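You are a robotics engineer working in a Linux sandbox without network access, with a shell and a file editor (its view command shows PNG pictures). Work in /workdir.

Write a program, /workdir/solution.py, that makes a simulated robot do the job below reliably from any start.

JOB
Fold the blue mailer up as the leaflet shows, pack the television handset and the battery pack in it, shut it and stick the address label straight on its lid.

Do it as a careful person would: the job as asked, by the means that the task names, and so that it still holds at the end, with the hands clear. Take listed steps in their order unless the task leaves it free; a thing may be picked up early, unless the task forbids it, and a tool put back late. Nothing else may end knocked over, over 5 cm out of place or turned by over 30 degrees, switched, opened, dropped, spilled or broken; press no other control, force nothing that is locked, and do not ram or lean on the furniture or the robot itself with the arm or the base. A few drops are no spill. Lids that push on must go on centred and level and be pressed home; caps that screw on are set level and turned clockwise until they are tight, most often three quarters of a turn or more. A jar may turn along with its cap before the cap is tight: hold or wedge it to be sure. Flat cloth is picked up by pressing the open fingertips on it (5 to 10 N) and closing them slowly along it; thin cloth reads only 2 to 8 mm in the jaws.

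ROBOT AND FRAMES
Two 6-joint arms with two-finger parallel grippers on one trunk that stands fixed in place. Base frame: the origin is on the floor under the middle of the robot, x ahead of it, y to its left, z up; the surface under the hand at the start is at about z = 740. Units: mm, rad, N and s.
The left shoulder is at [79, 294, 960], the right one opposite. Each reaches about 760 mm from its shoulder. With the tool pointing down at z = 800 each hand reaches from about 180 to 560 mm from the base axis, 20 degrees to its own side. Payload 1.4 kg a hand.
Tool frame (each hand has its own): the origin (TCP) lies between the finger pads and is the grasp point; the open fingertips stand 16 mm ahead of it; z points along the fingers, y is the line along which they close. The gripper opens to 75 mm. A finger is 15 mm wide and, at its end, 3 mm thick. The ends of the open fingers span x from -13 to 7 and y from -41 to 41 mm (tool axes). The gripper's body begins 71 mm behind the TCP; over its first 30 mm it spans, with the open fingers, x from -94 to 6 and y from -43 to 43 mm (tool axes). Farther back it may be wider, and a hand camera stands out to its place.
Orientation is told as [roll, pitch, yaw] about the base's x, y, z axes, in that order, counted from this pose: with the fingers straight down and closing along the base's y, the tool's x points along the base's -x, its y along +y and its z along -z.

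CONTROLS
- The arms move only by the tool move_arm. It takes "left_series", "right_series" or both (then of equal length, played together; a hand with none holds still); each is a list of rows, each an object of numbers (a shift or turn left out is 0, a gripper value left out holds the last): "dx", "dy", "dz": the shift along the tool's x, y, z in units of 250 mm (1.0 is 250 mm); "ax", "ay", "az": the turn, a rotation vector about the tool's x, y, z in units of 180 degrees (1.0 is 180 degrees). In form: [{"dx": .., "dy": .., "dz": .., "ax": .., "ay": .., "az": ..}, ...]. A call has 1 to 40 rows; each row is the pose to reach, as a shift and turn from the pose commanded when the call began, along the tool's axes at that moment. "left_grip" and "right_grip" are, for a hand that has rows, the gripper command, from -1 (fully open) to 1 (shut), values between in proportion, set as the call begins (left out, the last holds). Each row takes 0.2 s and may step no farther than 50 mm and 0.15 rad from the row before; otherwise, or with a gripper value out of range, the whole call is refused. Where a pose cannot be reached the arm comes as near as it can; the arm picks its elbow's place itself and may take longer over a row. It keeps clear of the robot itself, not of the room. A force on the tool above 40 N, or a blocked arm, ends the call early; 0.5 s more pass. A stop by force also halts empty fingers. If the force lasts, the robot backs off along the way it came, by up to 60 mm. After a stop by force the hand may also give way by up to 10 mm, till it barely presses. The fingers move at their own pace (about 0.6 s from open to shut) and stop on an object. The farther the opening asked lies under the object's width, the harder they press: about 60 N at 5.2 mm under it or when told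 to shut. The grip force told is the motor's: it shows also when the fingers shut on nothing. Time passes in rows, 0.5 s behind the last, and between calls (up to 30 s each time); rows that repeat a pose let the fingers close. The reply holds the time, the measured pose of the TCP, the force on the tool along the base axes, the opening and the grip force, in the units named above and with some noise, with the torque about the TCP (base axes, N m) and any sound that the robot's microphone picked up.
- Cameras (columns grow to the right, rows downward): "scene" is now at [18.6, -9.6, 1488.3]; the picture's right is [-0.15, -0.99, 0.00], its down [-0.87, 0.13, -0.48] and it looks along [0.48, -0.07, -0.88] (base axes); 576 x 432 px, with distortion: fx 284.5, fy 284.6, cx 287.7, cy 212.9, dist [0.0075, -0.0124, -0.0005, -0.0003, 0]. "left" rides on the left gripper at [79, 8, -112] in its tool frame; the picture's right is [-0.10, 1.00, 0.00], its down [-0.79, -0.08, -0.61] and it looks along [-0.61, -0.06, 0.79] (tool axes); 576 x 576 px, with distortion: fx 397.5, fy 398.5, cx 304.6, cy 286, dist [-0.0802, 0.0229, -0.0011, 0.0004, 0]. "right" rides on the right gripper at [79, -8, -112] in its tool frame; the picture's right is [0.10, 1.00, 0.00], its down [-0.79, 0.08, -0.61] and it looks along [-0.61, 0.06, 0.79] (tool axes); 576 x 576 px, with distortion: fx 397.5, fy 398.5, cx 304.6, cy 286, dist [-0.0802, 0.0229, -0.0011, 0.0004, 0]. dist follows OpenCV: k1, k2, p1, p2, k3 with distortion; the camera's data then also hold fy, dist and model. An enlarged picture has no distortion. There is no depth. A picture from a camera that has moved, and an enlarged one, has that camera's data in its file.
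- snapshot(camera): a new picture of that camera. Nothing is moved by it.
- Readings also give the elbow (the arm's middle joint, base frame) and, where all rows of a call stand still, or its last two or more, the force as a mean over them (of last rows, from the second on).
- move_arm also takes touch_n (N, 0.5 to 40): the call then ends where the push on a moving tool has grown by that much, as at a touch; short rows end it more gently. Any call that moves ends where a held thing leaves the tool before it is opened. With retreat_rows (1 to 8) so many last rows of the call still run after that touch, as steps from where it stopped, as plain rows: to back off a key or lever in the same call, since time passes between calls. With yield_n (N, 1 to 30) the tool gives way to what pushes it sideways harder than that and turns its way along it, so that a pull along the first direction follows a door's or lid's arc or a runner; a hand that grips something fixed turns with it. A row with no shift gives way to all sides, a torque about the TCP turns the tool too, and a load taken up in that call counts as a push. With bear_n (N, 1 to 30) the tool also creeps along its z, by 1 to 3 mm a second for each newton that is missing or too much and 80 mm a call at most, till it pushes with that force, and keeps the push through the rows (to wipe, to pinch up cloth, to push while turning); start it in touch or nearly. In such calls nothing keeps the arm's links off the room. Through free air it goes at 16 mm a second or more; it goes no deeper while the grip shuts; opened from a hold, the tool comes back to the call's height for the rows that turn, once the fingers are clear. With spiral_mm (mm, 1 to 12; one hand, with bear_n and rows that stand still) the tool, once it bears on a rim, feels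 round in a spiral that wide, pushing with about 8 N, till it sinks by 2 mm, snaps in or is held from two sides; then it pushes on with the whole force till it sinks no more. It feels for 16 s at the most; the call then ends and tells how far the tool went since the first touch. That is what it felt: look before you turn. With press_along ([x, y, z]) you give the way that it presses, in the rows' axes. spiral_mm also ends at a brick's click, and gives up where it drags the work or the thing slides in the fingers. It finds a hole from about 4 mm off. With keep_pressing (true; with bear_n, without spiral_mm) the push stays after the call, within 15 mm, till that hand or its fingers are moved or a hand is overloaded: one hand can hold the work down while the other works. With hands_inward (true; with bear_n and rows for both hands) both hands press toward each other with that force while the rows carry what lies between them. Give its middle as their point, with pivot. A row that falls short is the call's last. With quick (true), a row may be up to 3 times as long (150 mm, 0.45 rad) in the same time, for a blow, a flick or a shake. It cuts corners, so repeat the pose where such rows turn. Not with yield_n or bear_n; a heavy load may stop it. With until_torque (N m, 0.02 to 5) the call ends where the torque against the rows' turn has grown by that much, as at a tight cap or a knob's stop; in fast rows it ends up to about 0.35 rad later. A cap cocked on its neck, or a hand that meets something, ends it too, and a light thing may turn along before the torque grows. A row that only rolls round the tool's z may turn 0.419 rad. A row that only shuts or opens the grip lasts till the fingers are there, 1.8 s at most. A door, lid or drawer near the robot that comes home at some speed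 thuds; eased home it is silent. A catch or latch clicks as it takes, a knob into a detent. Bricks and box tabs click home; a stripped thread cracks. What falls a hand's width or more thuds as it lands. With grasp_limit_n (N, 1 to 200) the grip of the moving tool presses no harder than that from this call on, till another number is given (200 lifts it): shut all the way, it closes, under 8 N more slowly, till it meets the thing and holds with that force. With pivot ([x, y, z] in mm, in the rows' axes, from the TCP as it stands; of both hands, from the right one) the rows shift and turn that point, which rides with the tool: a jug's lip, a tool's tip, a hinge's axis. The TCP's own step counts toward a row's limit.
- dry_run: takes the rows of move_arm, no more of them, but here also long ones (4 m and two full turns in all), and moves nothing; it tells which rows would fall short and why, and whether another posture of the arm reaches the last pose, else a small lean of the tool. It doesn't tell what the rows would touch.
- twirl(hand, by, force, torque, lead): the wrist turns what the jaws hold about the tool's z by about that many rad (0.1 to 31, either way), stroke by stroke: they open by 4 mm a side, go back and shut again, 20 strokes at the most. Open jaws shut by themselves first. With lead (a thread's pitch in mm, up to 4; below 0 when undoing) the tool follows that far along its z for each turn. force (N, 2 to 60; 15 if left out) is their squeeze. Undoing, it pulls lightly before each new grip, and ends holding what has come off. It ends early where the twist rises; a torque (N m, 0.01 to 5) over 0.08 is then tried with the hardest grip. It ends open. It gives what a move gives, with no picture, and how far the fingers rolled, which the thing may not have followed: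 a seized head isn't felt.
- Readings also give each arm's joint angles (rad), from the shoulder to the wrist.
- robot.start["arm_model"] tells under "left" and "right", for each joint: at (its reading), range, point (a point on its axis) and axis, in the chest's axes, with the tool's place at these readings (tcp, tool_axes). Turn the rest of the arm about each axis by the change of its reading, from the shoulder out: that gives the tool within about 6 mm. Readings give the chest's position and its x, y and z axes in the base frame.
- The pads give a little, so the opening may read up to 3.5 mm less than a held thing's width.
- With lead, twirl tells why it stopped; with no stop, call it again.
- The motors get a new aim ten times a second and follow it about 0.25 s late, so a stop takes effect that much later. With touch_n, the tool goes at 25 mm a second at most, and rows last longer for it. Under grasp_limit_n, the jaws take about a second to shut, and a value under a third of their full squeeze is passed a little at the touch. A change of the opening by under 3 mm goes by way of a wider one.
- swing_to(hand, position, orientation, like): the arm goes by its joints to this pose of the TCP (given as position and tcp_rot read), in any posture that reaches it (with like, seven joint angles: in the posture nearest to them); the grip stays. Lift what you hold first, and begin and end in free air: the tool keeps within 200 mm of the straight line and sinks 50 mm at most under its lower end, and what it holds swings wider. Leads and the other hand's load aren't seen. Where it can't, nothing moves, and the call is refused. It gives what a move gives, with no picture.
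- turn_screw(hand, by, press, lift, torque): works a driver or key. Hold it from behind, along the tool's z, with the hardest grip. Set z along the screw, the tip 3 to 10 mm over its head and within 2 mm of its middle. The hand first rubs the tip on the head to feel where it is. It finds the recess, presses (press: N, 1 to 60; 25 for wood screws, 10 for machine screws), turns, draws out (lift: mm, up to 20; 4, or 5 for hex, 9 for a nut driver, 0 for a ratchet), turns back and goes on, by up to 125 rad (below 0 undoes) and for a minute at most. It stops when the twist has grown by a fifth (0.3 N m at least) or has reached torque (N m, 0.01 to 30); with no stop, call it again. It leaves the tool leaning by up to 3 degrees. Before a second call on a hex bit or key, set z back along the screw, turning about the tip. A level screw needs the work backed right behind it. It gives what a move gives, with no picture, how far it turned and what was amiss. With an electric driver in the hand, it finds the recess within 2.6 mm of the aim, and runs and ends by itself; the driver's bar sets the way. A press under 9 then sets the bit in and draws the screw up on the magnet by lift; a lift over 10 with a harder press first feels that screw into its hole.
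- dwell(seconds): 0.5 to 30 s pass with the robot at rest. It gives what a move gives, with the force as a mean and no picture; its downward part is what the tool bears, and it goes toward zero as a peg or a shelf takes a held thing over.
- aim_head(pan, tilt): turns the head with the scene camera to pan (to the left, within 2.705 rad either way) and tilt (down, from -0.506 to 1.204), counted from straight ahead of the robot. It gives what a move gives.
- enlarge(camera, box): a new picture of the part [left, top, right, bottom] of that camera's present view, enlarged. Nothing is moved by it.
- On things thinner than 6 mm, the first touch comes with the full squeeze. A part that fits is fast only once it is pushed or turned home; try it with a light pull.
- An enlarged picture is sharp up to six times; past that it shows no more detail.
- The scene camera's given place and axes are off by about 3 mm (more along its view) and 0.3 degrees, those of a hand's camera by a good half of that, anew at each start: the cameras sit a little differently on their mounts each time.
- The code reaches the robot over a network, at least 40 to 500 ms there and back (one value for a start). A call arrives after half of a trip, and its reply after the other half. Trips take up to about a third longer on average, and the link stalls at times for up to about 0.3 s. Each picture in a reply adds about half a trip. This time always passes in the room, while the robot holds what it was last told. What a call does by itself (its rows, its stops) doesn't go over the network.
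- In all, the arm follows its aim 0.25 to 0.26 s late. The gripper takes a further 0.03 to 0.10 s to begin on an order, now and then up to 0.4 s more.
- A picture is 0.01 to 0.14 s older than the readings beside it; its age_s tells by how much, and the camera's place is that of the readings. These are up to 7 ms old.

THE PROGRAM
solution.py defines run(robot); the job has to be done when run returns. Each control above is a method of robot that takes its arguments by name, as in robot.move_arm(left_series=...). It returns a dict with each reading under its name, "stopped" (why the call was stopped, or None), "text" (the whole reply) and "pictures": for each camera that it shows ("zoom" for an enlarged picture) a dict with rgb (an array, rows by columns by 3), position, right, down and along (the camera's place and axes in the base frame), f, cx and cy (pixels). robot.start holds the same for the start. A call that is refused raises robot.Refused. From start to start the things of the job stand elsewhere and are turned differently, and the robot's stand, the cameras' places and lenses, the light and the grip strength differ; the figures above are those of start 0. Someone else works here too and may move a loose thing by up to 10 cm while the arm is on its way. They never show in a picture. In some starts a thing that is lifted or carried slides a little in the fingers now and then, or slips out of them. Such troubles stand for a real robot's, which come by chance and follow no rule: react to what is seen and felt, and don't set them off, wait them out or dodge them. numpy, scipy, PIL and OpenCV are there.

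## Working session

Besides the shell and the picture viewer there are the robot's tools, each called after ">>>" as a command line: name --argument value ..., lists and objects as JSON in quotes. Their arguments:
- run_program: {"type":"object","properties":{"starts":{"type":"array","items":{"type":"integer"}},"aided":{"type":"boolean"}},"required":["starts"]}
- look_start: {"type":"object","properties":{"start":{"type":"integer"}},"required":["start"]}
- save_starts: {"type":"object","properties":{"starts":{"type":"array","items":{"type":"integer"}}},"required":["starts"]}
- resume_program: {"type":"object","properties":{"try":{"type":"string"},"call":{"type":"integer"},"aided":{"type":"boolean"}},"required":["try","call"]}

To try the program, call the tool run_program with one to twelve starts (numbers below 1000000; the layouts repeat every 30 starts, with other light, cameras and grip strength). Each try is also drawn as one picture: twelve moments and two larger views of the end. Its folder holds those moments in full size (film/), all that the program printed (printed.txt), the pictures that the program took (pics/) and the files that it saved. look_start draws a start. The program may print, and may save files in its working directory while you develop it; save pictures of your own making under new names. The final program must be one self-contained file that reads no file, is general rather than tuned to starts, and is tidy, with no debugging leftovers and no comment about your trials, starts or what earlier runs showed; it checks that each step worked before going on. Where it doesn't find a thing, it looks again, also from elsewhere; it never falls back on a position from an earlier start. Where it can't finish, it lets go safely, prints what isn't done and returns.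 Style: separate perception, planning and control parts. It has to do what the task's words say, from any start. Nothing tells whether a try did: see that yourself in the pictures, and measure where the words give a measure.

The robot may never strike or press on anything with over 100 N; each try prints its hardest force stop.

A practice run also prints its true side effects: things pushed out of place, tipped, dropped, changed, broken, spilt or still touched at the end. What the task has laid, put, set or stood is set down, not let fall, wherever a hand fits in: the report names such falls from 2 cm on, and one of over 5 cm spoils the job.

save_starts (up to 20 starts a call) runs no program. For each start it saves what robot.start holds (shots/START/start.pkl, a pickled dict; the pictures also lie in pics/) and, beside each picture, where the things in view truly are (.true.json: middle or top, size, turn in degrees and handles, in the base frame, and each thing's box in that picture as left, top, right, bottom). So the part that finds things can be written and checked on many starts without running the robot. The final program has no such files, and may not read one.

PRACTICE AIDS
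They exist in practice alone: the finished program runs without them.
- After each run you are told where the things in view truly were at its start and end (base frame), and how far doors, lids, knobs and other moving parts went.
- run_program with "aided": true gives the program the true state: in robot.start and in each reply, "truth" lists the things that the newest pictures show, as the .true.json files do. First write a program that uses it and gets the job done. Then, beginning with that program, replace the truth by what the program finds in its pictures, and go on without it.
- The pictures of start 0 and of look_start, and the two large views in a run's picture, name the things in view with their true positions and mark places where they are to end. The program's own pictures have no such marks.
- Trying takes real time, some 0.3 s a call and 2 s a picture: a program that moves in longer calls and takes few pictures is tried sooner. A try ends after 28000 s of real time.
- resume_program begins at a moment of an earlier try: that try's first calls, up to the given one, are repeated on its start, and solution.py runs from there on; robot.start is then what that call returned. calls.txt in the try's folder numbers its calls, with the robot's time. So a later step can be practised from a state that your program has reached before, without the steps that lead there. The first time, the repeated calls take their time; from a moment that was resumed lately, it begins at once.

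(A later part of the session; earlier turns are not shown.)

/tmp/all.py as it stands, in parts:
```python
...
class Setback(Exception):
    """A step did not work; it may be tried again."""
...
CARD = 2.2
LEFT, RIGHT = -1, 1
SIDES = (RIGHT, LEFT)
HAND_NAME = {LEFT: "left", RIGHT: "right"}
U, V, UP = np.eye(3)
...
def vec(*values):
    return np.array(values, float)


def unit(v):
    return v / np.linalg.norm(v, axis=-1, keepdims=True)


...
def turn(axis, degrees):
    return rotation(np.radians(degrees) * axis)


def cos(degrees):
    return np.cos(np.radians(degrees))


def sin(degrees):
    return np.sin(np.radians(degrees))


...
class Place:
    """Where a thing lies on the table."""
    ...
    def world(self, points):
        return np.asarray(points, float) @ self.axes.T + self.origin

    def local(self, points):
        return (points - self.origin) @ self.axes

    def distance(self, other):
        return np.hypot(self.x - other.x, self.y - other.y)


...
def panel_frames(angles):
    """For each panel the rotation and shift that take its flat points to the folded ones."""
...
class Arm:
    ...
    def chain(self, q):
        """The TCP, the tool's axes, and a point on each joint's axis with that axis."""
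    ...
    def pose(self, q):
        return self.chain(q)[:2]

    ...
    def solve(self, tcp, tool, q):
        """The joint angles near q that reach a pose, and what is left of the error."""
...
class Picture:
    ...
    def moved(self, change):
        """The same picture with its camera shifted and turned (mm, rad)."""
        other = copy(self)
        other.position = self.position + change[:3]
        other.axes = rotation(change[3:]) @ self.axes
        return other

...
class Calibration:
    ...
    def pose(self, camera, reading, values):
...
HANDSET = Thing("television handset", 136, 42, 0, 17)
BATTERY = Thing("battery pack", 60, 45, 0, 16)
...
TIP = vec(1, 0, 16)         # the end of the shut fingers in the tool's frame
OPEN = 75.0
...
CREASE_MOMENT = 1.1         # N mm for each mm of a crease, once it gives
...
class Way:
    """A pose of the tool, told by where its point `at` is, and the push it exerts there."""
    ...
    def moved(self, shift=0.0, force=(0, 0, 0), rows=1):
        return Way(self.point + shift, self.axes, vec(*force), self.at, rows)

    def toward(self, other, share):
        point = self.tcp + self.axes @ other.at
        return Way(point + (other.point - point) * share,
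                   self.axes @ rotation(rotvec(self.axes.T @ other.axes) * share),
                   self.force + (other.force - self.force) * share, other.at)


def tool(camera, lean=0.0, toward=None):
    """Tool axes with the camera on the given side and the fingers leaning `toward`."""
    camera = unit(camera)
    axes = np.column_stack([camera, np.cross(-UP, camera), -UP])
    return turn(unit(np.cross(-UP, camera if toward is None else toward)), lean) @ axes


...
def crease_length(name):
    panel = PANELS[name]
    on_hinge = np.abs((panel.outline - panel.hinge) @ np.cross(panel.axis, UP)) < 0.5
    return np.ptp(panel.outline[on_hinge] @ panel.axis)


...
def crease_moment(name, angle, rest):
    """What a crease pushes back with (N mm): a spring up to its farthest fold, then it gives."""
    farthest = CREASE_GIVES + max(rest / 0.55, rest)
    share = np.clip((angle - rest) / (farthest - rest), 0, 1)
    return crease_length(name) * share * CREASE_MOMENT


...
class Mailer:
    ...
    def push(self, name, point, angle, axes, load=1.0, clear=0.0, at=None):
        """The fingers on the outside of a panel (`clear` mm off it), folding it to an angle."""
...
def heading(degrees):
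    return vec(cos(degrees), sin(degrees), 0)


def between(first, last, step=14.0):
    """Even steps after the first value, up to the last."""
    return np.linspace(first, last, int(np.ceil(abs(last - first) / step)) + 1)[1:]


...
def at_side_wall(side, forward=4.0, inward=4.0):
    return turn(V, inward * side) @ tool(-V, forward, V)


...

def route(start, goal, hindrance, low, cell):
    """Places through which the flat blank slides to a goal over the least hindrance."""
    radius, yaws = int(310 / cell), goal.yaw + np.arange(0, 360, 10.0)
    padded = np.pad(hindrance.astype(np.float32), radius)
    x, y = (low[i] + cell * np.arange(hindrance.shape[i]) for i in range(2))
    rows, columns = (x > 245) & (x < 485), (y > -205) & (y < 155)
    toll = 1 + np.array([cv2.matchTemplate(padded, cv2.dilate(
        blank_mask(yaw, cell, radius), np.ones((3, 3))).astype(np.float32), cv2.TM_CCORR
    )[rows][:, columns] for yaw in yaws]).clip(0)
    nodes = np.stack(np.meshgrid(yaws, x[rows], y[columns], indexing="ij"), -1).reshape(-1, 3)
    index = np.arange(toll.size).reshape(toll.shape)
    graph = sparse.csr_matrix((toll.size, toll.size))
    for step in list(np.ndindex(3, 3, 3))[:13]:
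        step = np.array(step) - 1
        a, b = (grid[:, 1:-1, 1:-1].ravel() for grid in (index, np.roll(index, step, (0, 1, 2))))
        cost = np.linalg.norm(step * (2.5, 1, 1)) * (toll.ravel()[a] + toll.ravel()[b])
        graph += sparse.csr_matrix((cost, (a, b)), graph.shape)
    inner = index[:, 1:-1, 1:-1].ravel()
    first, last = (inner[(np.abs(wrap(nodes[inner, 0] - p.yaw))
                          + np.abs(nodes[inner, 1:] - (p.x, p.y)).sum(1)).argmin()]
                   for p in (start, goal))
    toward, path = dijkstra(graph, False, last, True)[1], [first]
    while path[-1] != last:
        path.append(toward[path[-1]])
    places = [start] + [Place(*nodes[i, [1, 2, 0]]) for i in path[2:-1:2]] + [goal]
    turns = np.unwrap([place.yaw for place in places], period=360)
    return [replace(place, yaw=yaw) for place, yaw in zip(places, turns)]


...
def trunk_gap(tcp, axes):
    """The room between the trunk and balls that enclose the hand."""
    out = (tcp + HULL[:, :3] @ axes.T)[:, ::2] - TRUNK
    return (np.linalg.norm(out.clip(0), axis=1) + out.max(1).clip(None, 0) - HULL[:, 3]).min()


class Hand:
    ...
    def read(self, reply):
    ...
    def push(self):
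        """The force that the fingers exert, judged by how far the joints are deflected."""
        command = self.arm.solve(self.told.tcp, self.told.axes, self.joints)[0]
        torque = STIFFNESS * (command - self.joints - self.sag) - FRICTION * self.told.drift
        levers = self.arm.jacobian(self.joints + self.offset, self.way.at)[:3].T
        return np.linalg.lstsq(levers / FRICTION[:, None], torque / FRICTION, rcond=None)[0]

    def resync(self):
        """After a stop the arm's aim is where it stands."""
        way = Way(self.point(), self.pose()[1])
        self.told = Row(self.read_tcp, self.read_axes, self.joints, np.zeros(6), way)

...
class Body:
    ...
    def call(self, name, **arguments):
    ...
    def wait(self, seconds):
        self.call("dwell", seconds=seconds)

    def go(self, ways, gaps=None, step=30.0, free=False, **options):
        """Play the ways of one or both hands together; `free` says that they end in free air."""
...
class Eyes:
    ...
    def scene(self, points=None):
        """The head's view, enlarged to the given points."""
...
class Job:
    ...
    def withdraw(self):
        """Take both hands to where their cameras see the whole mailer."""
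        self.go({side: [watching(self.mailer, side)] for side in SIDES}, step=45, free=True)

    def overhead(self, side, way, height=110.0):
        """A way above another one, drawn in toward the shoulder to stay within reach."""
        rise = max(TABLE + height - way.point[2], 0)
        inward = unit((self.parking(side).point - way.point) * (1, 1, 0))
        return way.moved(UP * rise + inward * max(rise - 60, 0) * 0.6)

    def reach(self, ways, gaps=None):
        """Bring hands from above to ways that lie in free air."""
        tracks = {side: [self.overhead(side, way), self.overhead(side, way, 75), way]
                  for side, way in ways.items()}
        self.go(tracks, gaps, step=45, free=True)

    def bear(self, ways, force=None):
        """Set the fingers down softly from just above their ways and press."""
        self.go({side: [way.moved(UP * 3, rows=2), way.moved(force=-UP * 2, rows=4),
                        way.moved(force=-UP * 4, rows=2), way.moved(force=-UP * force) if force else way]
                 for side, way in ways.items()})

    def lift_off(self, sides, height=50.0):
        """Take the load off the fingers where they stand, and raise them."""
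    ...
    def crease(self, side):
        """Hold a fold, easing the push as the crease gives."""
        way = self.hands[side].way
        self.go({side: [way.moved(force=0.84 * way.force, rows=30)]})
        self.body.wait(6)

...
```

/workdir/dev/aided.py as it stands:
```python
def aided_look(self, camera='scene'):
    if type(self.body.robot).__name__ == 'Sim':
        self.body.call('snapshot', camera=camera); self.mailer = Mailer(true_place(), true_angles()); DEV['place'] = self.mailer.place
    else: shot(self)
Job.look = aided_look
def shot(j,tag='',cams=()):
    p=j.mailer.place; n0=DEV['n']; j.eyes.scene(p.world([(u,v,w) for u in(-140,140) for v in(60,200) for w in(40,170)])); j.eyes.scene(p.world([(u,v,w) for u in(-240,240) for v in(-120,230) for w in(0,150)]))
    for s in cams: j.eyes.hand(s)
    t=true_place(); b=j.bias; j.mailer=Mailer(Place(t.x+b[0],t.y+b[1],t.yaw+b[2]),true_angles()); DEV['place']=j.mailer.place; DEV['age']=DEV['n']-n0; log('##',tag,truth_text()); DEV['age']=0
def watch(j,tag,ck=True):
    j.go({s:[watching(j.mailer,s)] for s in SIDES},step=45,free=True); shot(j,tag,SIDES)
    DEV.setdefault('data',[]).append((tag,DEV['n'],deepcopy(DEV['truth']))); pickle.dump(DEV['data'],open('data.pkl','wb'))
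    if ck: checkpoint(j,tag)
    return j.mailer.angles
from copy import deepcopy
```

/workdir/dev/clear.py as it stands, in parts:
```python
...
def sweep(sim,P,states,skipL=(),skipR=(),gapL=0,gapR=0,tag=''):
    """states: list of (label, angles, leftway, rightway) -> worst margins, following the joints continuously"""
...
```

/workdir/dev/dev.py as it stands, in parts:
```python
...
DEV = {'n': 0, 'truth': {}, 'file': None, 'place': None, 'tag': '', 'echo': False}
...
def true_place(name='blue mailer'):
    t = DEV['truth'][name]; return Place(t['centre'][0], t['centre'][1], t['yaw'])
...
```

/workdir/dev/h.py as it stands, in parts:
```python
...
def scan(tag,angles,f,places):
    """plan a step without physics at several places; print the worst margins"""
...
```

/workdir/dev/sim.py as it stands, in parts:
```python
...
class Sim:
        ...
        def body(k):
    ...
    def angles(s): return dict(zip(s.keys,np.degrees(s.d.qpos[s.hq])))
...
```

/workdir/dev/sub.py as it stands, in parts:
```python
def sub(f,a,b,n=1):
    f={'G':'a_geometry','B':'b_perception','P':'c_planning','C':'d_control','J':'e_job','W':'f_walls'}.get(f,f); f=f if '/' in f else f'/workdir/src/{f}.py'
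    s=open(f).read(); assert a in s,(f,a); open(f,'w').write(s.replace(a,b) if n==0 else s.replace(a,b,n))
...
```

```bash
cd /workdir && cat dev/sub.py dev/build.py && cat > /tmp/e1.py <<'E'
exec(open('/workdir/dev/sub.py').read())
sub(P,'''def route(start''','''Grasp = namedtuple("Grasp", "camera pitch width")


def grasps(place, across, pitches):
    """Grasps of a lying thing, given its widths across some of its axes, least leaning first."""
    options = [Grasp((place.yaw + axis + half) % 360, pitch, width) for pitch in pitches
               for axis, width in across.items() for half in (0, 180)]
    return sorted(options, key=lambda g: 2 * g.pitch + 0.3 * abs(g.camera - 170) + g.width)


def on_thing(point, grasp, height=0.0):
    """The fingers astride a thing whose underside is at a point or some way above it."""
    side = heading(grasp.camera)
    axes = tool(side, grasp.pitch, -side)
    lowest = TIP + vec(7, 0, 0)
    return Way(point + 6 * side + (3 + height) * UP, axes, at=lowest)


def carrying(points, grasp, camera):
    """Ways through points, with the camera going round by the robot's side to a new heading."""
    lengths = np.cumsum(np.linalg.norm(np.diff(points, axis=0)[:, :2], axis=1)) + 1
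    lengths = np.r_[0, lengths] / lengths[-1]
    shares = np.unique(np.r_[lengths, 0.35, 0.7])
    return [on_thing(vec(*(np.interp(share, lengths, axis) for axis in np.transpose(points))),
                     grasp._replace(camera=grasp.camera + (camera - grasp.camera) * share))
            for share in shares]


def on_wall_top(mailer, side):
    """A hand that holds the folded tray down, clear of the lid's sweep."""
    return mailer.way((95 * side, 0, 63), tool(side * U - 0.4 * V, 42, -side * U), -16 * UP)


def on_flap(mailer, angle):
    """The right fingers shut on the tuck flap from its side."""
    frame, shift = panel_frames({**mailer.angles, "flap": angle})["flap"]
    return mailer.way(frame @ vec(60, 246, CARD / 2) + shift, frame @ turn(UP, 12) @ tool(-V, 90, -U))


def behind_wing(mailer, side, angle, load=1.0, clear=0.0):
    """The fingers on the outside of a wing; the lid gives a little."""
    wing = ("wing", side)
    share = load * crease_moment(wing, angle, mailer.angles[wing]) / crease_length(wing) / CREASE_MOMENT
    bent = mailer.bent({"lid": mailer.angles["lid"] + 12 * share * cos(angle)})
    return bent.push(wing, (side * 126, 176), angle, tool(-V, 62, -side * U), load, clear)


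def on_lid(mailer, slope, point, load=1.0, clear=0.0):
    """The left fingers on the outside of the lid, which they bring over to a slope."""
    wall = np.interp(load * (slope - mailer.angles["back"] - mailer.angles["lid"]), (0, 20),
                     (mailer.angles["back"], 91))
    axes = tool(-V, np.interp(slope, (60, 150), (70, 45)), U)
    return mailer.bent({"back": wall}).push("lid", point, slope - wall, axes, load, clear)


def at_flap(mailer, slope, angle, lever, load=1.0, clear=0.0):
    """The right fingers on the outside of the tuck flap, with the lid at a slope."""
    bent = mailer.bent({"back": 90, "lid": slope - 90})
    return bent.push("flap", (22, 220 + lever), angle, tool(U, 55, unit(V - 0.3 * U)), load, clear)


def route(start''')
open('/workdir/src/g_pack.py','w').write('''
    # ---- packing ----

    def choose_grasp(self, place, across, pitches):
        hand = self.hands[LEFT]
        return next((grasp for grasp in grasps(place, across, pitches)
                     if hand.slack(on_thing(place.origin, grasp)) > 6), None)

    def take(self, thing, place, across, pitches):
        """Go down to a thing, looking on the way, and grip it; tell its place and the grasp."""
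        heights = [115, 42]
        for _ in range(6):
            grasp = self.choose_grasp(place, across, pitches)
            if grasp is None:
                raise Setback(f"the {thing.name} is out of reach")
            way = on_thing(place.origin, grasp)
            if not heights:
                break
            self.go({LEFT: [self.overhead(LEFT, way, heights[0])]}, {LEFT: OPEN}, step=45, free=True)
            seen = self.locate(thing, place)
            heights = heights[1:] if seen.distance(place) < 30 else [115, 42]
            place = seen
        else:
            raise Setback(f"the {thing.name} does not lie still")
        self.go({LEFT: [way.moved(UP * 24), way.moved(rows=3)]})
        self.go({LEFT: [way.moved(rows=5)]}, {LEFT: 0}, grasp_limit_n=40)
        if abs(self.hands[LEFT].gap + 1.5 - grasp.width) > 4.5:
            self.let_go(OPEN)
            raise Setback(f"the fingers missed the {thing.name}")
        return place, grasp

    def let_go(self, gap):
        way = self.hands[LEFT].way
        self.go({LEFT: [way.moved(rows=3)]}, {LEFT: min(gap, OPEN)}, grasp_limit_n=200)
        self.go({LEFT: [way.moved(-85 * way.axes @ UP)]})

    def pack(self, thing, place):
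        """The handset goes along the back wall and the battery pack in front of it."""
        mailer = self.mailer
        across, pitch, camera, first, last, roll = PACKING[thing]
        place, grasp = self.take(thing, place, across, (pitch,))
        points = [place.world(UP * 25), mailer.place.world((-150, first, 78)),
                  mailer.place.world((0, first, 78))]
        if mailer.place.local(place.origin)[1] > 30:
            points.insert(1, mailer.place.world((-230, 0, 45)))
        ways = carrying(points, grasp, (mailer.place.yaw + camera) % 360)
        lean = turn(mailer.place.axes @ U, roll)
        above = replace(ways[-1], axes=lean @ ways[-1].axes)
        floor = UP * (CARD + thing.width / 2 * sin(roll) - 78)
        ahead = mailer.place.axes @ V * (last - first)
        self.go({LEFT: ways + [above.moved(rows=3)]}, step=35)
        self.go({LEFT: [above.moved(floor + UP * 5), above.moved(floor + UP * 4 + ahead, rows=3),
                        above.moved(floor + ahead, -3 * UP, 3)]}, step=15)
        self.let_go(grasp.width + 9)

    # ---- the lid ----

    def hold_tray(self, side):
        holder = on_wall_top(self.mailer, side)
        self.reach({side: holder.moved(UP * 14)}, {side: 0})
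        self.bear({side: holder})

    def fold_flap(self):
        mailer, rest = self.mailer, self.mailer.angles["flap"]
        grip = on_flap(mailer, rest)
        self.go({RIGHT: [grip.moved(-60 * grip.axes @ UP)]}, {RIGHT: 36}, step=45, free=True)
        self.go({RIGHT: [grip]}, step=15)
        self.go({RIGHT: [grip.moved(rows=5)]}, {RIGHT: 0}, grasp_limit_n=25)
        self.go({RIGHT: [on_flap(mailer, angle) for angle in between(rest, 150)]})
        self.body.wait(10)
        self.go({RIGHT: [on_flap(mailer, angle) for angle in between(150, 90)]})
        self.go({}, {RIGHT: 18}, grasp_limit_n=200)
        free = self.hands[RIGHT].way
        self.go({RIGHT: [free.moved(-70 * free.axes @ UP)]}, free=True)

    def fold_wing(self, side):
        mailer, rest = self.mailer, self.mailer.angles["wing", side]
        start, outward = behind_wing(mailer, side, rest, 0, 24), mailer.place.axes @ U * side
        self.go({side: [start.moved(60 * outward + 30 * UP), start.moved(40 * outward)]}, {side: 0},
                step=45, free=True)
        self.go({side: [start] + [behind_wing(mailer, side, a) for a in between(rest, 156)]}, step=12)
        self.crease(side)
        ways = [behind_wing(mailer, side, *way) for way in ((125, 0.4), (95, 0), (80, 0, 15))]
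        self.go({side: ways + [ways[-1].moved(40 * outward)]}, step=20, free=True)

    def shut_lid(self):
        """The left hand brings the lid over; the right holds the tray, then tucks the flap in."""
        mailer, spot = self.mailer, (-45, 185)
        slope, rest = mailer.angles["back"] + mailer.angles["lid"], mailer.angles["flap"]
        start = on_lid(mailer, slope, spot, 0, 30)
        self.go({LEFT: [start.moved(mailer.place.axes @ U * -70)]}, {LEFT: 0}, step=45, free=True)
        self.go({LEFT: [start] + [on_lid(mailer, a, spot) for a in between(slope, 140)]}, step=15)
        DEV.get("hook", lambda *_: 0)("over")  # DEV
        before = at_flap(mailer, 140, rest, 36, 0, 22)
        self.lift_off([RIGHT], 20)
        self.go({RIGHT: [before.moved(mailer.place.axes @ vec(90, -10, 0)), before]}, step=45, free=True)
        self.go({RIGHT: [at_flap(mailer, 140, angle, 36) for angle in between(rest, 112)]}, step=8)
        DEV.get("hook", lambda *_: 0)("pushed")  # DEV
        tucks = ((146, 114, 34), (152, 113, 29), (157, 106, 24))
        self.go({LEFT: [on_lid(mailer, a, spot) for a, _, _ in tucks],
                 RIGHT: [at_flap(mailer, *tuck) for tuck in tucks]}, step=4)
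        DEV.get("hook", lambda *_: 0)("tucked")  # DEV
        self.go({LEFT: [on_lid(mailer, 164, spot)],
                 RIGHT: [self.hands[RIGHT].way.moved(mailer.place.axes @ vec(0, -30, 8))]}, step=8)
        self.go({LEFT: [on_lid(mailer, 172, spot, 1.5), on_lid(mailer, 180, spot, 3)]}, step=4)
        DEV.get("hook", lambda *_: 0)("shut")  # DEV
        self.body.wait(5)
        self.lift_off([LEFT])
''')
sub(P,'''Grasp = namedtuple(''','''# How a thing is packed: its widths across the axes that may be gripped, the fingers' pitch, the
# camera's heading in the mailer's frame, the v at which it is lowered and laid down, and its roll.
PACKING = {HANDSET: ({0: HANDSET.width}, 0, 180, 8, 25, 8),
           BATTERY: ({90: BATTERY.length}, 12, 270, -27, -20, 0)}
Grasp = namedtuple(''')
sub(C,'''    def resync(self):''','''    def slack(self, way):
        """How many degrees the joints are from their limits at a way; below zero out of reach."""
        joints, start = self.arm.home, Way(*self.arm.pose(self.arm.home), at=np.zeros(3))
        for share in (0.3, 0.6, 1):
            stage = start.toward(way, share)
            joints, error = self.arm.solve(stage.tcp, stage.axes, joints)
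        joints = joints - self.offset
        room = np.degrees(np.minimum(joints - self.arm.low, self.arm.high - joints).min())
        return min(room - error, trunk_gap(way.tcp, way.axes))

    def resync(self):''')
E
python3 /tmp/e1.py; cat >> dev/aided.py <<'E'
def aided_locate(self, thing, near=None):
    if type(self.body.robot).__name__ == 'Sim': self.body.call('snapshot', camera='left'); return true_place(thing.name)
    self.eyes.hand(LEFT) if near else self.eyes.scene()
    t=true_place(thing.name); b=self.bias; return Place(t.x+b[0],t.y+b[1],t.yaw+b[2])
Job.locate = aided_locate
E
cat > /tmp/t8.py <<'E'
exec(open('/workdir/dev/h.py').read())
DEV['quiet']+=('lift_off','withdraw','hold','aided')
A={'back':84,'front':84,'lid':-39,('wing',RIGHT):24}
for s in SIDES: A['back ear',s]=A['front ear',s]=89; A['outer',s]=90; A['top',s]=88; A['inner',s]=92
A2={**A,'flap':88,('wing',1):90,('wing',-1):90}
PL=[(415,70,-90),(405,80,-85),(425,60,-95),(370,40,-90)]
q=DEV['quiet']; DEV['quiet']+=('fold','shut','crease','f1')
def f1(j): j.withdraw(); j.hold_tray(LEFT); j.fold_flap()
scan('flap',A,f1,PL)
for s in SIDES:
    def f1(j): j.withdraw(); j.hold_tray(-s); j.fold_wing(s)
    scan('wing',A,f1,PL)
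def f1(j): j.withdraw(); j.hold_tray(RIGHT); j.shut_lid()
scan('shut',A2,f1,PL)
E
python3 /tmp/t8.py
```

```text
def sub(f,a,b,n=1):
    f={'G':'a_geometry','B':'b_perception','P':'c_planning','C':'d_control','J':'e_job','W':'f_walls'}.get(f,f); f=f if '/' in f else f'/workdir/src/{f}.py'
    s=open(f).read(); assert a in s,(f,a); open(f,'w').write(s.replace(a,b) if n==0 else s.replace(a,b,n))
def between_(f,a,b,new):
    f={'G':'a_geometry','B':'b_perception','P':'c_planning','C':'d_control','J':'e_job','W':'f_walls'}.get(f,f); f=f if '/' in f else f'/workdir/src/{f}.py'
    s=open(f).read(); i=s.index(a); k=s.index(b,i+1) if b else len(s); open(f,'w').write(s[:i]+new+s[k:])

G,B,P,C,J,W="GBPCJW"
"""python3 dev/build.py [extra dev files...] -> solution.py ; 'final' strips development lines"""
import sys,glob,re
src=''.join(open(f).read() for f in sorted(glob.glob('/workdir/src/*.py')))
if sys.argv[1:]==['final']:
    src=''.join(l for l in src.splitlines(True) if not l.rstrip().endswith('# DEV'))
else:
    src+=open('/workdir/dev/dev.py').read()+''.join('\n'+open(f).read() for f in sys.argv[1:])
compile(src,'solution.py','exec'); open('/workdir/solution.py','w').write(src); print(len(src.splitlines()),'lines')
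flap (415, 70, -90): right hand does not reach [554. -61. 900.]  | (405, 80, -85): right hand does not reach [534. -53. 896.]  | (425, 60, -95): right hand does not reach [576. -72. 903.]  | (370, 40, -90): right hand does not reach [532. -79. 903.] 
wing (415, 70, -90):   | (405, 80, -85): right hand does not reach [ 530. -103.  870.]  | (425, 60, -95):   | (370, 40, -90):  
wing (415, 70, -90): left hand does not reach [494. 267. 861.]  | (405, 80, -85): left hand does not reach [509. 276. 857.]  | (425, 60, -95): left hand does not reach [480. 263. 865.]  | (370, 40, -90):  
shut (415, 70, -90): left hand does not reach [547. 185. 829.]  | (405, 80, -85):   | (425, 60, -95): left hand does not reach [499. 214. 847.]  | (370, 40, -90):  right trunk=3
```

```bash
cd /workdir && cat > /tmp/t9.py <<'E'
exec(open('/workdir/dev/h.py').read())
A={'back':84,'front':84,'lid':-39,('wing',RIGHT):24}
for s in SIDES: A['back ear',s]=A['front ear',s]=89; A['outer',s]=90; A['top',s]=88; A['inner',s]=92
sim=Sim(Place(415,70,-90)); arms={s:sim.arms[HAND_NAME[s]] for s in SIDES}
def margin(s,w,q=None):
    A_=arms[s]
    if q is None:
        best=None; rng=np.random.default_rng(0)
        for k in range(6):
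            q0=A_.home.copy(); q0[3:]=[(1.2,1.57,0),(0,.5,1),(0,.5,-1),(0,2.6,1),(0,2.6,-1),(0,1.57,0)][k]
            r=margin(s,w,q0)
            if best is None or r[0]>best[0]: best=r
        return best
    q,e=A_.solve(w.tcp,w.axes,q); q,e=A_.solve(w.tcp,w.axes,q); m=np.degrees(np.minimum(q-A_.low,A_.high-q)); return m.min()-e,q,m.argmin()+1
if __name__=='__main__':
  for PL in ((415,70,-90),(350,30,-90)):
    for side in SIDES:
        for flip in(1,-1):
            for skew in(-30,-15,0,15,30,50):
                o=[]
                for ang in(0,30,60,90,120,150):
                    m=Mailer(Place(*PL),A); frame,shift=panel_frames({**A,'flap':ang})['flap']
                    w=m.way(frame@vec(60*side,246,1)+shift,frame@turn(UP,skew*side)@tool(-V*flip,90,-U*side)); r=margin(side,w); o.append(f'{r[0]:.0f}j{r[2]}' if r[0]>0 else '-')
                if o.count('-')<4: print(PL,HAND_NAME[side],flip,skew,*o)
E
python3 /tmp/t9.py
```

```text
(415, 70, -90) right 1 0 11j5 12j5 13j5 14j5 15j5 11j4
(415, 70, -90) right 1 15 - 17j5 24j5 30j5 18j4 -
(415, 70, -90) right 1 30 - 6j4 39j5 48j5 19j4 -
(415, 70, -90) right 1 50 - - 50j4 51j6 24j4 -
(415, 70, -90) right -1 15 - - - 5j6 20j6 11j4
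(415, 70, -90) right -1 30 - - 3j6 11j6 22j6 -
(415, 70, -90) right -1 50 - - 6j6 11j6 22j6 -
(415, 70, -90) left 1 15 - - 13j5 14j5 14j5 -
(415, 70, -90) left 1 30 - - 29j5 32j5 17j4 -
(415, 70, -90) left 1 50 - - 42j6 39j6 15j4 -
(415, 70, -90) left -1 15 - 0j4 13j5 12j5 11j5 -
(415, 70, -90) left -1 30 - - 28j5 27j5 27j5 -
(415, 70, -90) left -1 50 - - 25j6 26j6 21j4 -
(350, 30, -90) right 1 0 8j5 9j5 10j5 10j4 2j4 -
(350, 30, -90) right 1 15 9j5 15j5 22j5 28j5 6j4 -
(350, 30, -90) right 1 30 - 28j5 37j5 43j3 6j4 -
(350, 30, -90) right 1 50 - - 58j6 46j3 12j4 -
(350, 30, -90) right -1 30 - 5j6 7j6 13j6 14j4 -
(350, 30, -90) right -1 50 - 9j6 8j6 13j6 11j4 -
(350, 30, -90) left 1 0 1j5 2j5 2j5 2j5 - -
(350, 30, -90) left 1 15 - 13j5 16j5 19j5 7j4 -
(350, 30, -90) left 1 30 - 20j4 32j5 38j5 5j4 -
(350, 30, -90) left 1 50 - 1j4 50j6 40j3 6j4 -
(350, 30, -90) left -1 15 1j4 13j5 14j5 15j5 16j5 -
(350, 30, -90) left -1 30 - 20j6 20j6 22j6 15j4 -
(350, 30, -90) left -1 50 - 13j4 18j6 20j6 9j4 -
```

```bash
cd /workdir && cat > /tmp/t10.py <<'E'
__name__='x'
exec(open('/tmp/t9.py').read())
A2={**A,'flap':88,('wing',1):90,('wing',-1):90}
def worst(s,ways):
    r=margin(s,ways[0]); q=r[1]; o=r
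    for w in ways[1:]:
        r=margin(s,w,q); q=r[1]
        if r[0]<o[0]: o=r
    return f'{o[0]:3.0f}j{o[2]}' if o[0]>0 else '  -  '
def flap(m,ang,skew):
    frame,shift=panel_frames({**A,'flap':ang})['flap']; return m.way(frame@vec(60,246,1)+shift,frame@turn(UP,skew)@tool(-V,90,-U))
for x,y in((415,70),(380,70),(350,70),(380,20),(350,20),(330,-20)):
  for yaw in(-90,-100,-110):
    m=Mailer(Place(x,y,yaw),A); m2=Mailer(m.place,A2); o=[]
    for skew in(0,8):
        g=flap(m,0,skew); o.append(worst(RIGHT,[g.moved(-60*g.axes@UP)]+[flap(m,a,skew) for a in range(0,151,15)]))
    o.append('| wings')
    for s in SIDES:
        st=behind_wing(m,s,A.get(('wing',s),0),0,24); mm=Mailer(m.place,{**A,('wing',-1):0})
        o.append(worst(s,[st.moved(40*m.place.axes@U*s),st]+[behind_wing(mm,s,a) for a in range(30,157,18)]) if ('wing',s) in A or not A.update({('wing',-1):0}) else '')
    o.append('| lid'); st=on_lid(m2,45,(-45,185),0,30); o.append(worst(LEFT,[st.moved(m.place.axes@U*-70),st]+[on_lid(m2,a,(-45,185)) for a in range(45,181,15)]))
    o.append('| B'); o.append(worst(RIGHT,[at_flap(m2,140,88,36,0,22),at_flap(m2,157,106,24)]))
    o.append('| hold'); o+=[worst(s,[on_wall_top(m,s)]) for s in SIDES]
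    print((x,y,yaw),*o)
E
sed -i "s/^A={'back':84,'front':84,'lid':-39,('wing',RIGHT):24}/A={'back':84,'front':84,'lid':-39,('wing',RIGHT):24,('wing',LEFT):0,'flap':0}/" /tmp/t9.py; python3 /tmp/t10.py
```

```text
(415, 70, -90)   5j5   -   | wings  26j5   -   | lid   -   | B  48j5 | hold  51j5  46j5
(415, 70, -100)   2j4   -   | wings  28j5   -   | lid   -   | B  41j5 | hold  56j5  38j4
(415, 70, -110)   -     -   | wings  32j5   -   | lid   -   | B  36j5 | hold  54j3  23j4
(380, 70, -90)   4j4   -   | wings  26j5   -   | lid   5j4 | B  45j5 | hold  52j5  46j5
(380, 70, -100)   -     -   | wings  28j5   -   | lid   -   | B  38j5 | hold  54j3  43j4
(380, 70, -110)   -     -   | wings  32j5   -   | lid   -   | B  35j5 | hold  46j3  30j4
(350, 70, -90)   -     -   | wings  26j5  10j4 | lid  16j4 | B  42j5 | hold  53j5  47j5
(350, 70, -100)   -     -   | wings  28j5   -   | lid   -   | B  37j5 | hold  47j3  46j5
(350, 70, -110)   -     -   | wings  32j5   -   | lid   -   | B  34j5 | hold  39j3  35j4
(380, 20, -90)   -     -   | wings  26j5  18j4 | lid  18j5 | B  42j3 | hold  50j5  48j5
(380, 20, -100)   -     -   | wings  26j5   -   | lid   -   | B  39j5 | hold  49j3  46j5
(380, 20, -110)   -     -   | wings  28j5   -   | lid   -   | B  35j5 | hold  40j3  35j4
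(350, 20, -90)   -     -   | wings  26j5  25j4 | lid  18j5 | B  40j3 | hold  50j5  48j5
(350, 20, -100)   -     -   | wings  26j5   -   | lid   -   | B  37j5 | hold  42j3  46j5
(350, 20, -110)   -     -   | wings  28j5   -   | lid   -   | B  34j5 | hold  34j3  41j4
(330, -20, -90)   -     -   | wings  26j5  26j5 | lid  18j5 | B  29j3 | hold  45j3  47j3
(330, -20, -100)   -     -   | wings  26j5  13j4 | lid  18j5 | B  36j5 | hold  35j3  47j5
(330, -20, -110)   -     -   | wings  26j5   -   | lid   -   | B  34j5 | hold  26j3  46j5
```

```bash
cd /workdir && cat > /tmp/t11.py <<'E'
__name__='x'
exec(open('/tmp/t9.py').read())
def flap(m,ang,skew):
    frame,shift=panel_frames({**A,'flap':ang})['flap']; return m.way(frame@vec(60,246,1)+shift,frame@turn(UP,skew)@tool(-V,90,-U))
a=arms[1]; print(a.points,a.axes.round(2)*1.0,np.degrees(a.home),a.tcp)
for PL in((415,70,-100),(350,20,-100)):
  m=Mailer(Place(*PL),A)
  for ang in(0,50,100,150):
    w=flap(m,ang,0); r=margin(1,w); print(ang,np.degrees(r[1]).round(),r[0].round(),a.chain(r[1])[2][2:5].round().tolist())
E
python3 /tmp/t11.py
```

```text
[[  60.  -300.   919.1]
 [  77.3 -290.   960. ]
 [ 129.8 -260.  1217. ]
 [ 348.  -134.9 1197.3]
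 [ 382.7 -115.1 1123.5]
 [ 348.5 -134.4 1088. ]] [[ 0.   0.   1. ]
 [-0.5  0.9  0. ]
 [-0.5  0.9  0. ]
 [-0.5  0.9  0. ]
 [-0.9 -0.5 -0. ]
 [ 0.   0.  -1. ]] [29.8 13.3 95.  71.4 89.6 29.5] [ 304.7 -133.4  956.9]
0 [ 11.  59.  88. -57.  21.  45.] 19.0 [[301.0, -252.0, 1097.0], [482.0, -215.0, 926.0], [555.0, -201.0, 966.0]]
50 [ 14.  48. 106. -63.  24.  -5.] 22.0 [[268.0, -248.0, 1138.0], [428.0, -209.0, 947.0], [499.0, -191.0, 986.0]]
100 [ 17.  47. 119. -76.  27. -55.] 12.0 [[264.0, -238.0, 1140.0], [377.0, -203.0, 917.0], [448.0, -182.0, 956.0]]
150 [  18.   59.  117.  -86.   28. -105.] 2.0 [[294.0, -226.0, 1098.0], [367.0, -202.0, 858.0], [438.0, -180.0, 897.0]]
0 [  7.  48. 111. -70.  17.  45.] 15.0 [[276.0, -275.0, 1135.0], [416.0, -259.0, 926.0], [490.0, -251.0, 966.0]]
50 [  9.  38. 127. -75.  19.  -5.] 13.0 [[241.0, -271.0, 1168.0], [361.0, -252.0, 947.0], [434.0, -241.0, 986.0]]
100 [ 12.  41. 138. -88.  22. -55.] -3.0 [[247.0, -260.0, 1161.0], [311.0, -247.0, 917.0], [384.0, -232.0, 955.0]]
150 [  13.   55.  138.  -88.   23. -105.] -50.0 [[291.0, -248.0, 1111.0], [295.0, -247.0, 859.0], [375.0, -230.0, 878.0]]
```

```bash
cd /workdir && cat > /tmp/t10.py <<'E'
__name__='x'
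exec(open('/tmp/t9.py').read())
A2={**A,'flap':88,('wing',1):90,('wing',-1):90}
def worst(s,ways):
    r=margin(s,ways[0]); q=r[1]; o=r; k=0
    for i,w in enumerate(ways[1:]):
        r=margin(s,w,q); q=r[1]
        if r[0]<o[0]: o=r; k=i+1
    return f'{o[0]:3.0f}j{o[2]}@{k:<2}' if o[0]>0 else f'  -  @{k:<2}'
def flap(m,ang,skew,end=20):
    lid=np.interp(ang,(50,150),(45,end))-84
    frame,shift=panel_frames({**A,'lid':lid,'flap':ang})['flap']; return m.way(frame@vec(58,246,1)+shift,frame@turn(UP,skew)@tool(-V,90,-U))
if 1:
 for x,y in((440,70),(415,70),(390,70),(415,30)):
  for yaw in(-100,-110,-120,-130):
    m=Mailer(Place(x,y,yaw),A); m2=Mailer(m.place,A2); o=[]
    for skew in(10,20,30,40):
        g=flap(m,0,skew); o.append(worst(RIGHT,[g.moved(-50*g.axes@UP)]+[flap(m,a,skew) for a in range(0,151,15)]))
    s=RIGHT; st=behind_wing(m,s,24,0,24); o+=['| wing',worst(s,[st.moved(40*m.place.axes@U*s),st]+[behind_wing(m,s,a) for a in range(30,157,18)])]
    o+=['| pinch']+[worst(LEFT,[m.way((-95,-10,z),at_side_wall(LEFT,l,0)) for z in(42,85)]) for l in(15,25)]
    print((x,y,yaw),*o)
E
python3 /tmp/t10.py
```

```text
(440, 70, -100)   9j5@0    -  @11   -  @1    -  @1  | wing  28j5@0  | pinch  50j4@1   61j3@0 
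(440, 70, -110)   1j4@11   2j4@11   4j4@11   -  @0  | wing  32j5@0  | pinch  49j4@1   65j4@1 
(440, 70, -120)   -  @11   -  @11   -  @11   5j4@11 | wing  38j5@0  | pinch  46j4@1   63j4@1 
(440, 70, -130)   -  @11   -  @11   -  @11   6j4@11 | wing  29j3@0  | pinch  42j4@1   59j4@1 
(415, 70, -100)   5j4@11   4j4@11   -  @11   -  @0  | wing  28j5@0  | pinch  53j4@1   55j3@0 
(415, 70, -110)   -  @11   -  @11   -  @11   -  @5  | wing  32j5@0  | pinch  51j4@1   59j3@0 
(415, 70, -120)   -  @11   -  @11   -  @11   2j4@11 | wing  38j5@0  | pinch  49j4@1   64j3@0 
(415, 70, -130)   -  @11   -  @11   -  @11   3j4@11 | wing  23j3@0  | pinch  46j4@1   62j4@1 
(390, 70, -100)   0j4@11   -  @11   -  @0    -  @5  | wing  28j5@0  | pinch  55j4@1   49j3@0 
(390, 70, -110)   -  @11   -  @11   -  @11   -  @5  | wing  32j5@0  | pinch  54j4@1   52j3@0 
(390, 70, -120)   -  @11   -  @11   -  @11   -  @11 | wing  34j3@0  | pinch  52j4@1   57j3@0 
(390, 70, -130)   -  @11   -  @11   -  @11   -  @11 | wing  17j3@0  | pinch  49j4@1   63j3@0 
(415, 30, -100)   3j4@11   -  @0    -  @11   -  @0  | wing  27j5@0  | pinch  51j4@1   59j3@0 
(415, 30, -110)   -  @11   -  @11   -  @11   -  @5  | wing  29j5@0  | pinch  50j4@1   63j3@0 
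(415, 30, -120)   -  @11   -  @11   -  @11   -  @11 | wing  34j5@0  | pinch  47j4@1   64j4@1 
(415, 30, -130)   -  @11   -  @11   -  @11   -  @11 | wing  25j3@0  | pinch  44j4@1   61j4@1 
```

```bash
cd /workdir && sed -i 's/def flap(m,ang,skew,end=20):/def flap(m,ang,skew,end=25):/; s/(50,150),(45,end)/(30,116),(45,end)/; s/range(0,151,15)/range(0,117,29)/; s/((440,70),(415,70),(390,70),(415,30))/((415,70),(390,70),(400,30))/; s/for skew in(10,20,30,40)/for skew in(10,20,30,40,50)/' /tmp/t10.py && python3 /tmp/t10.py
```

```text
(415, 70, -100)  10j5@0    8j5@0    -  @0    -  @0    -  @0  | wing  28j5@0  | pinch  53j4@1   55j3@0 
(415, 70, -110)  16j4@5   15j5@0   19j5@0    -  @3    -  @0  | wing  32j5@0  | pinch  51j4@1   59j3@0 
(415, 70, -120)   8j4@5   19j4@5   22j5@0   25j4@0    -  @3  | wing  38j5@0  | pinch  49j4@1   64j3@0 
(415, 70, -130)   1j4@5   15j4@5   27j5@0   28j5@0   26j4@0  | wing  23j3@0  | pinch  46j4@1   62j4@1 
(390, 70, -100)  10j5@0   12j5@0    -  @0    -  @3    -  @3  | wing  28j5@0  | pinch  55j4@1   49j3@0 
(390, 70, -110)  11j4@5   16j5@0   19j5@0    -  @3    -  @3  | wing  32j5@0  | pinch  54j4@1   52j3@0 
(390, 70, -120)   3j4@5   16j4@5   22j5@0   26j5@0    -  @0  | wing  34j3@0  | pinch  52j4@1   57j3@0 
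(390, 70, -130)   -  @5   12j4@5   27j5@0   28j5@0   31j4@0  | wing  17j3@0  | pinch  49j4@1   63j3@0 
(400, 30, -100)   7j5@0    -  @5    -  @5    -  @3    -  @3  | wing  27j5@0  | pinch  52j4@1   56j3@0 
(400, 30, -110)  12j4@5   13j5@0   12j4@0    -  @3    -  @3  | wing  29j5@0  | pinch  51j4@1   59j3@0 
(400, 30, -120)   3j4@5   15j4@5   20j5@0   18j4@0    -  @3  | wing  33j5@0  | pinch  49j4@1   64j3@0 
(400, 30, -130)   -  @5   10j4@5   23j5@0   26j5@0   20j4@0  | wing  21j3@0  | pinch  46j4@1   63j4@1 
```

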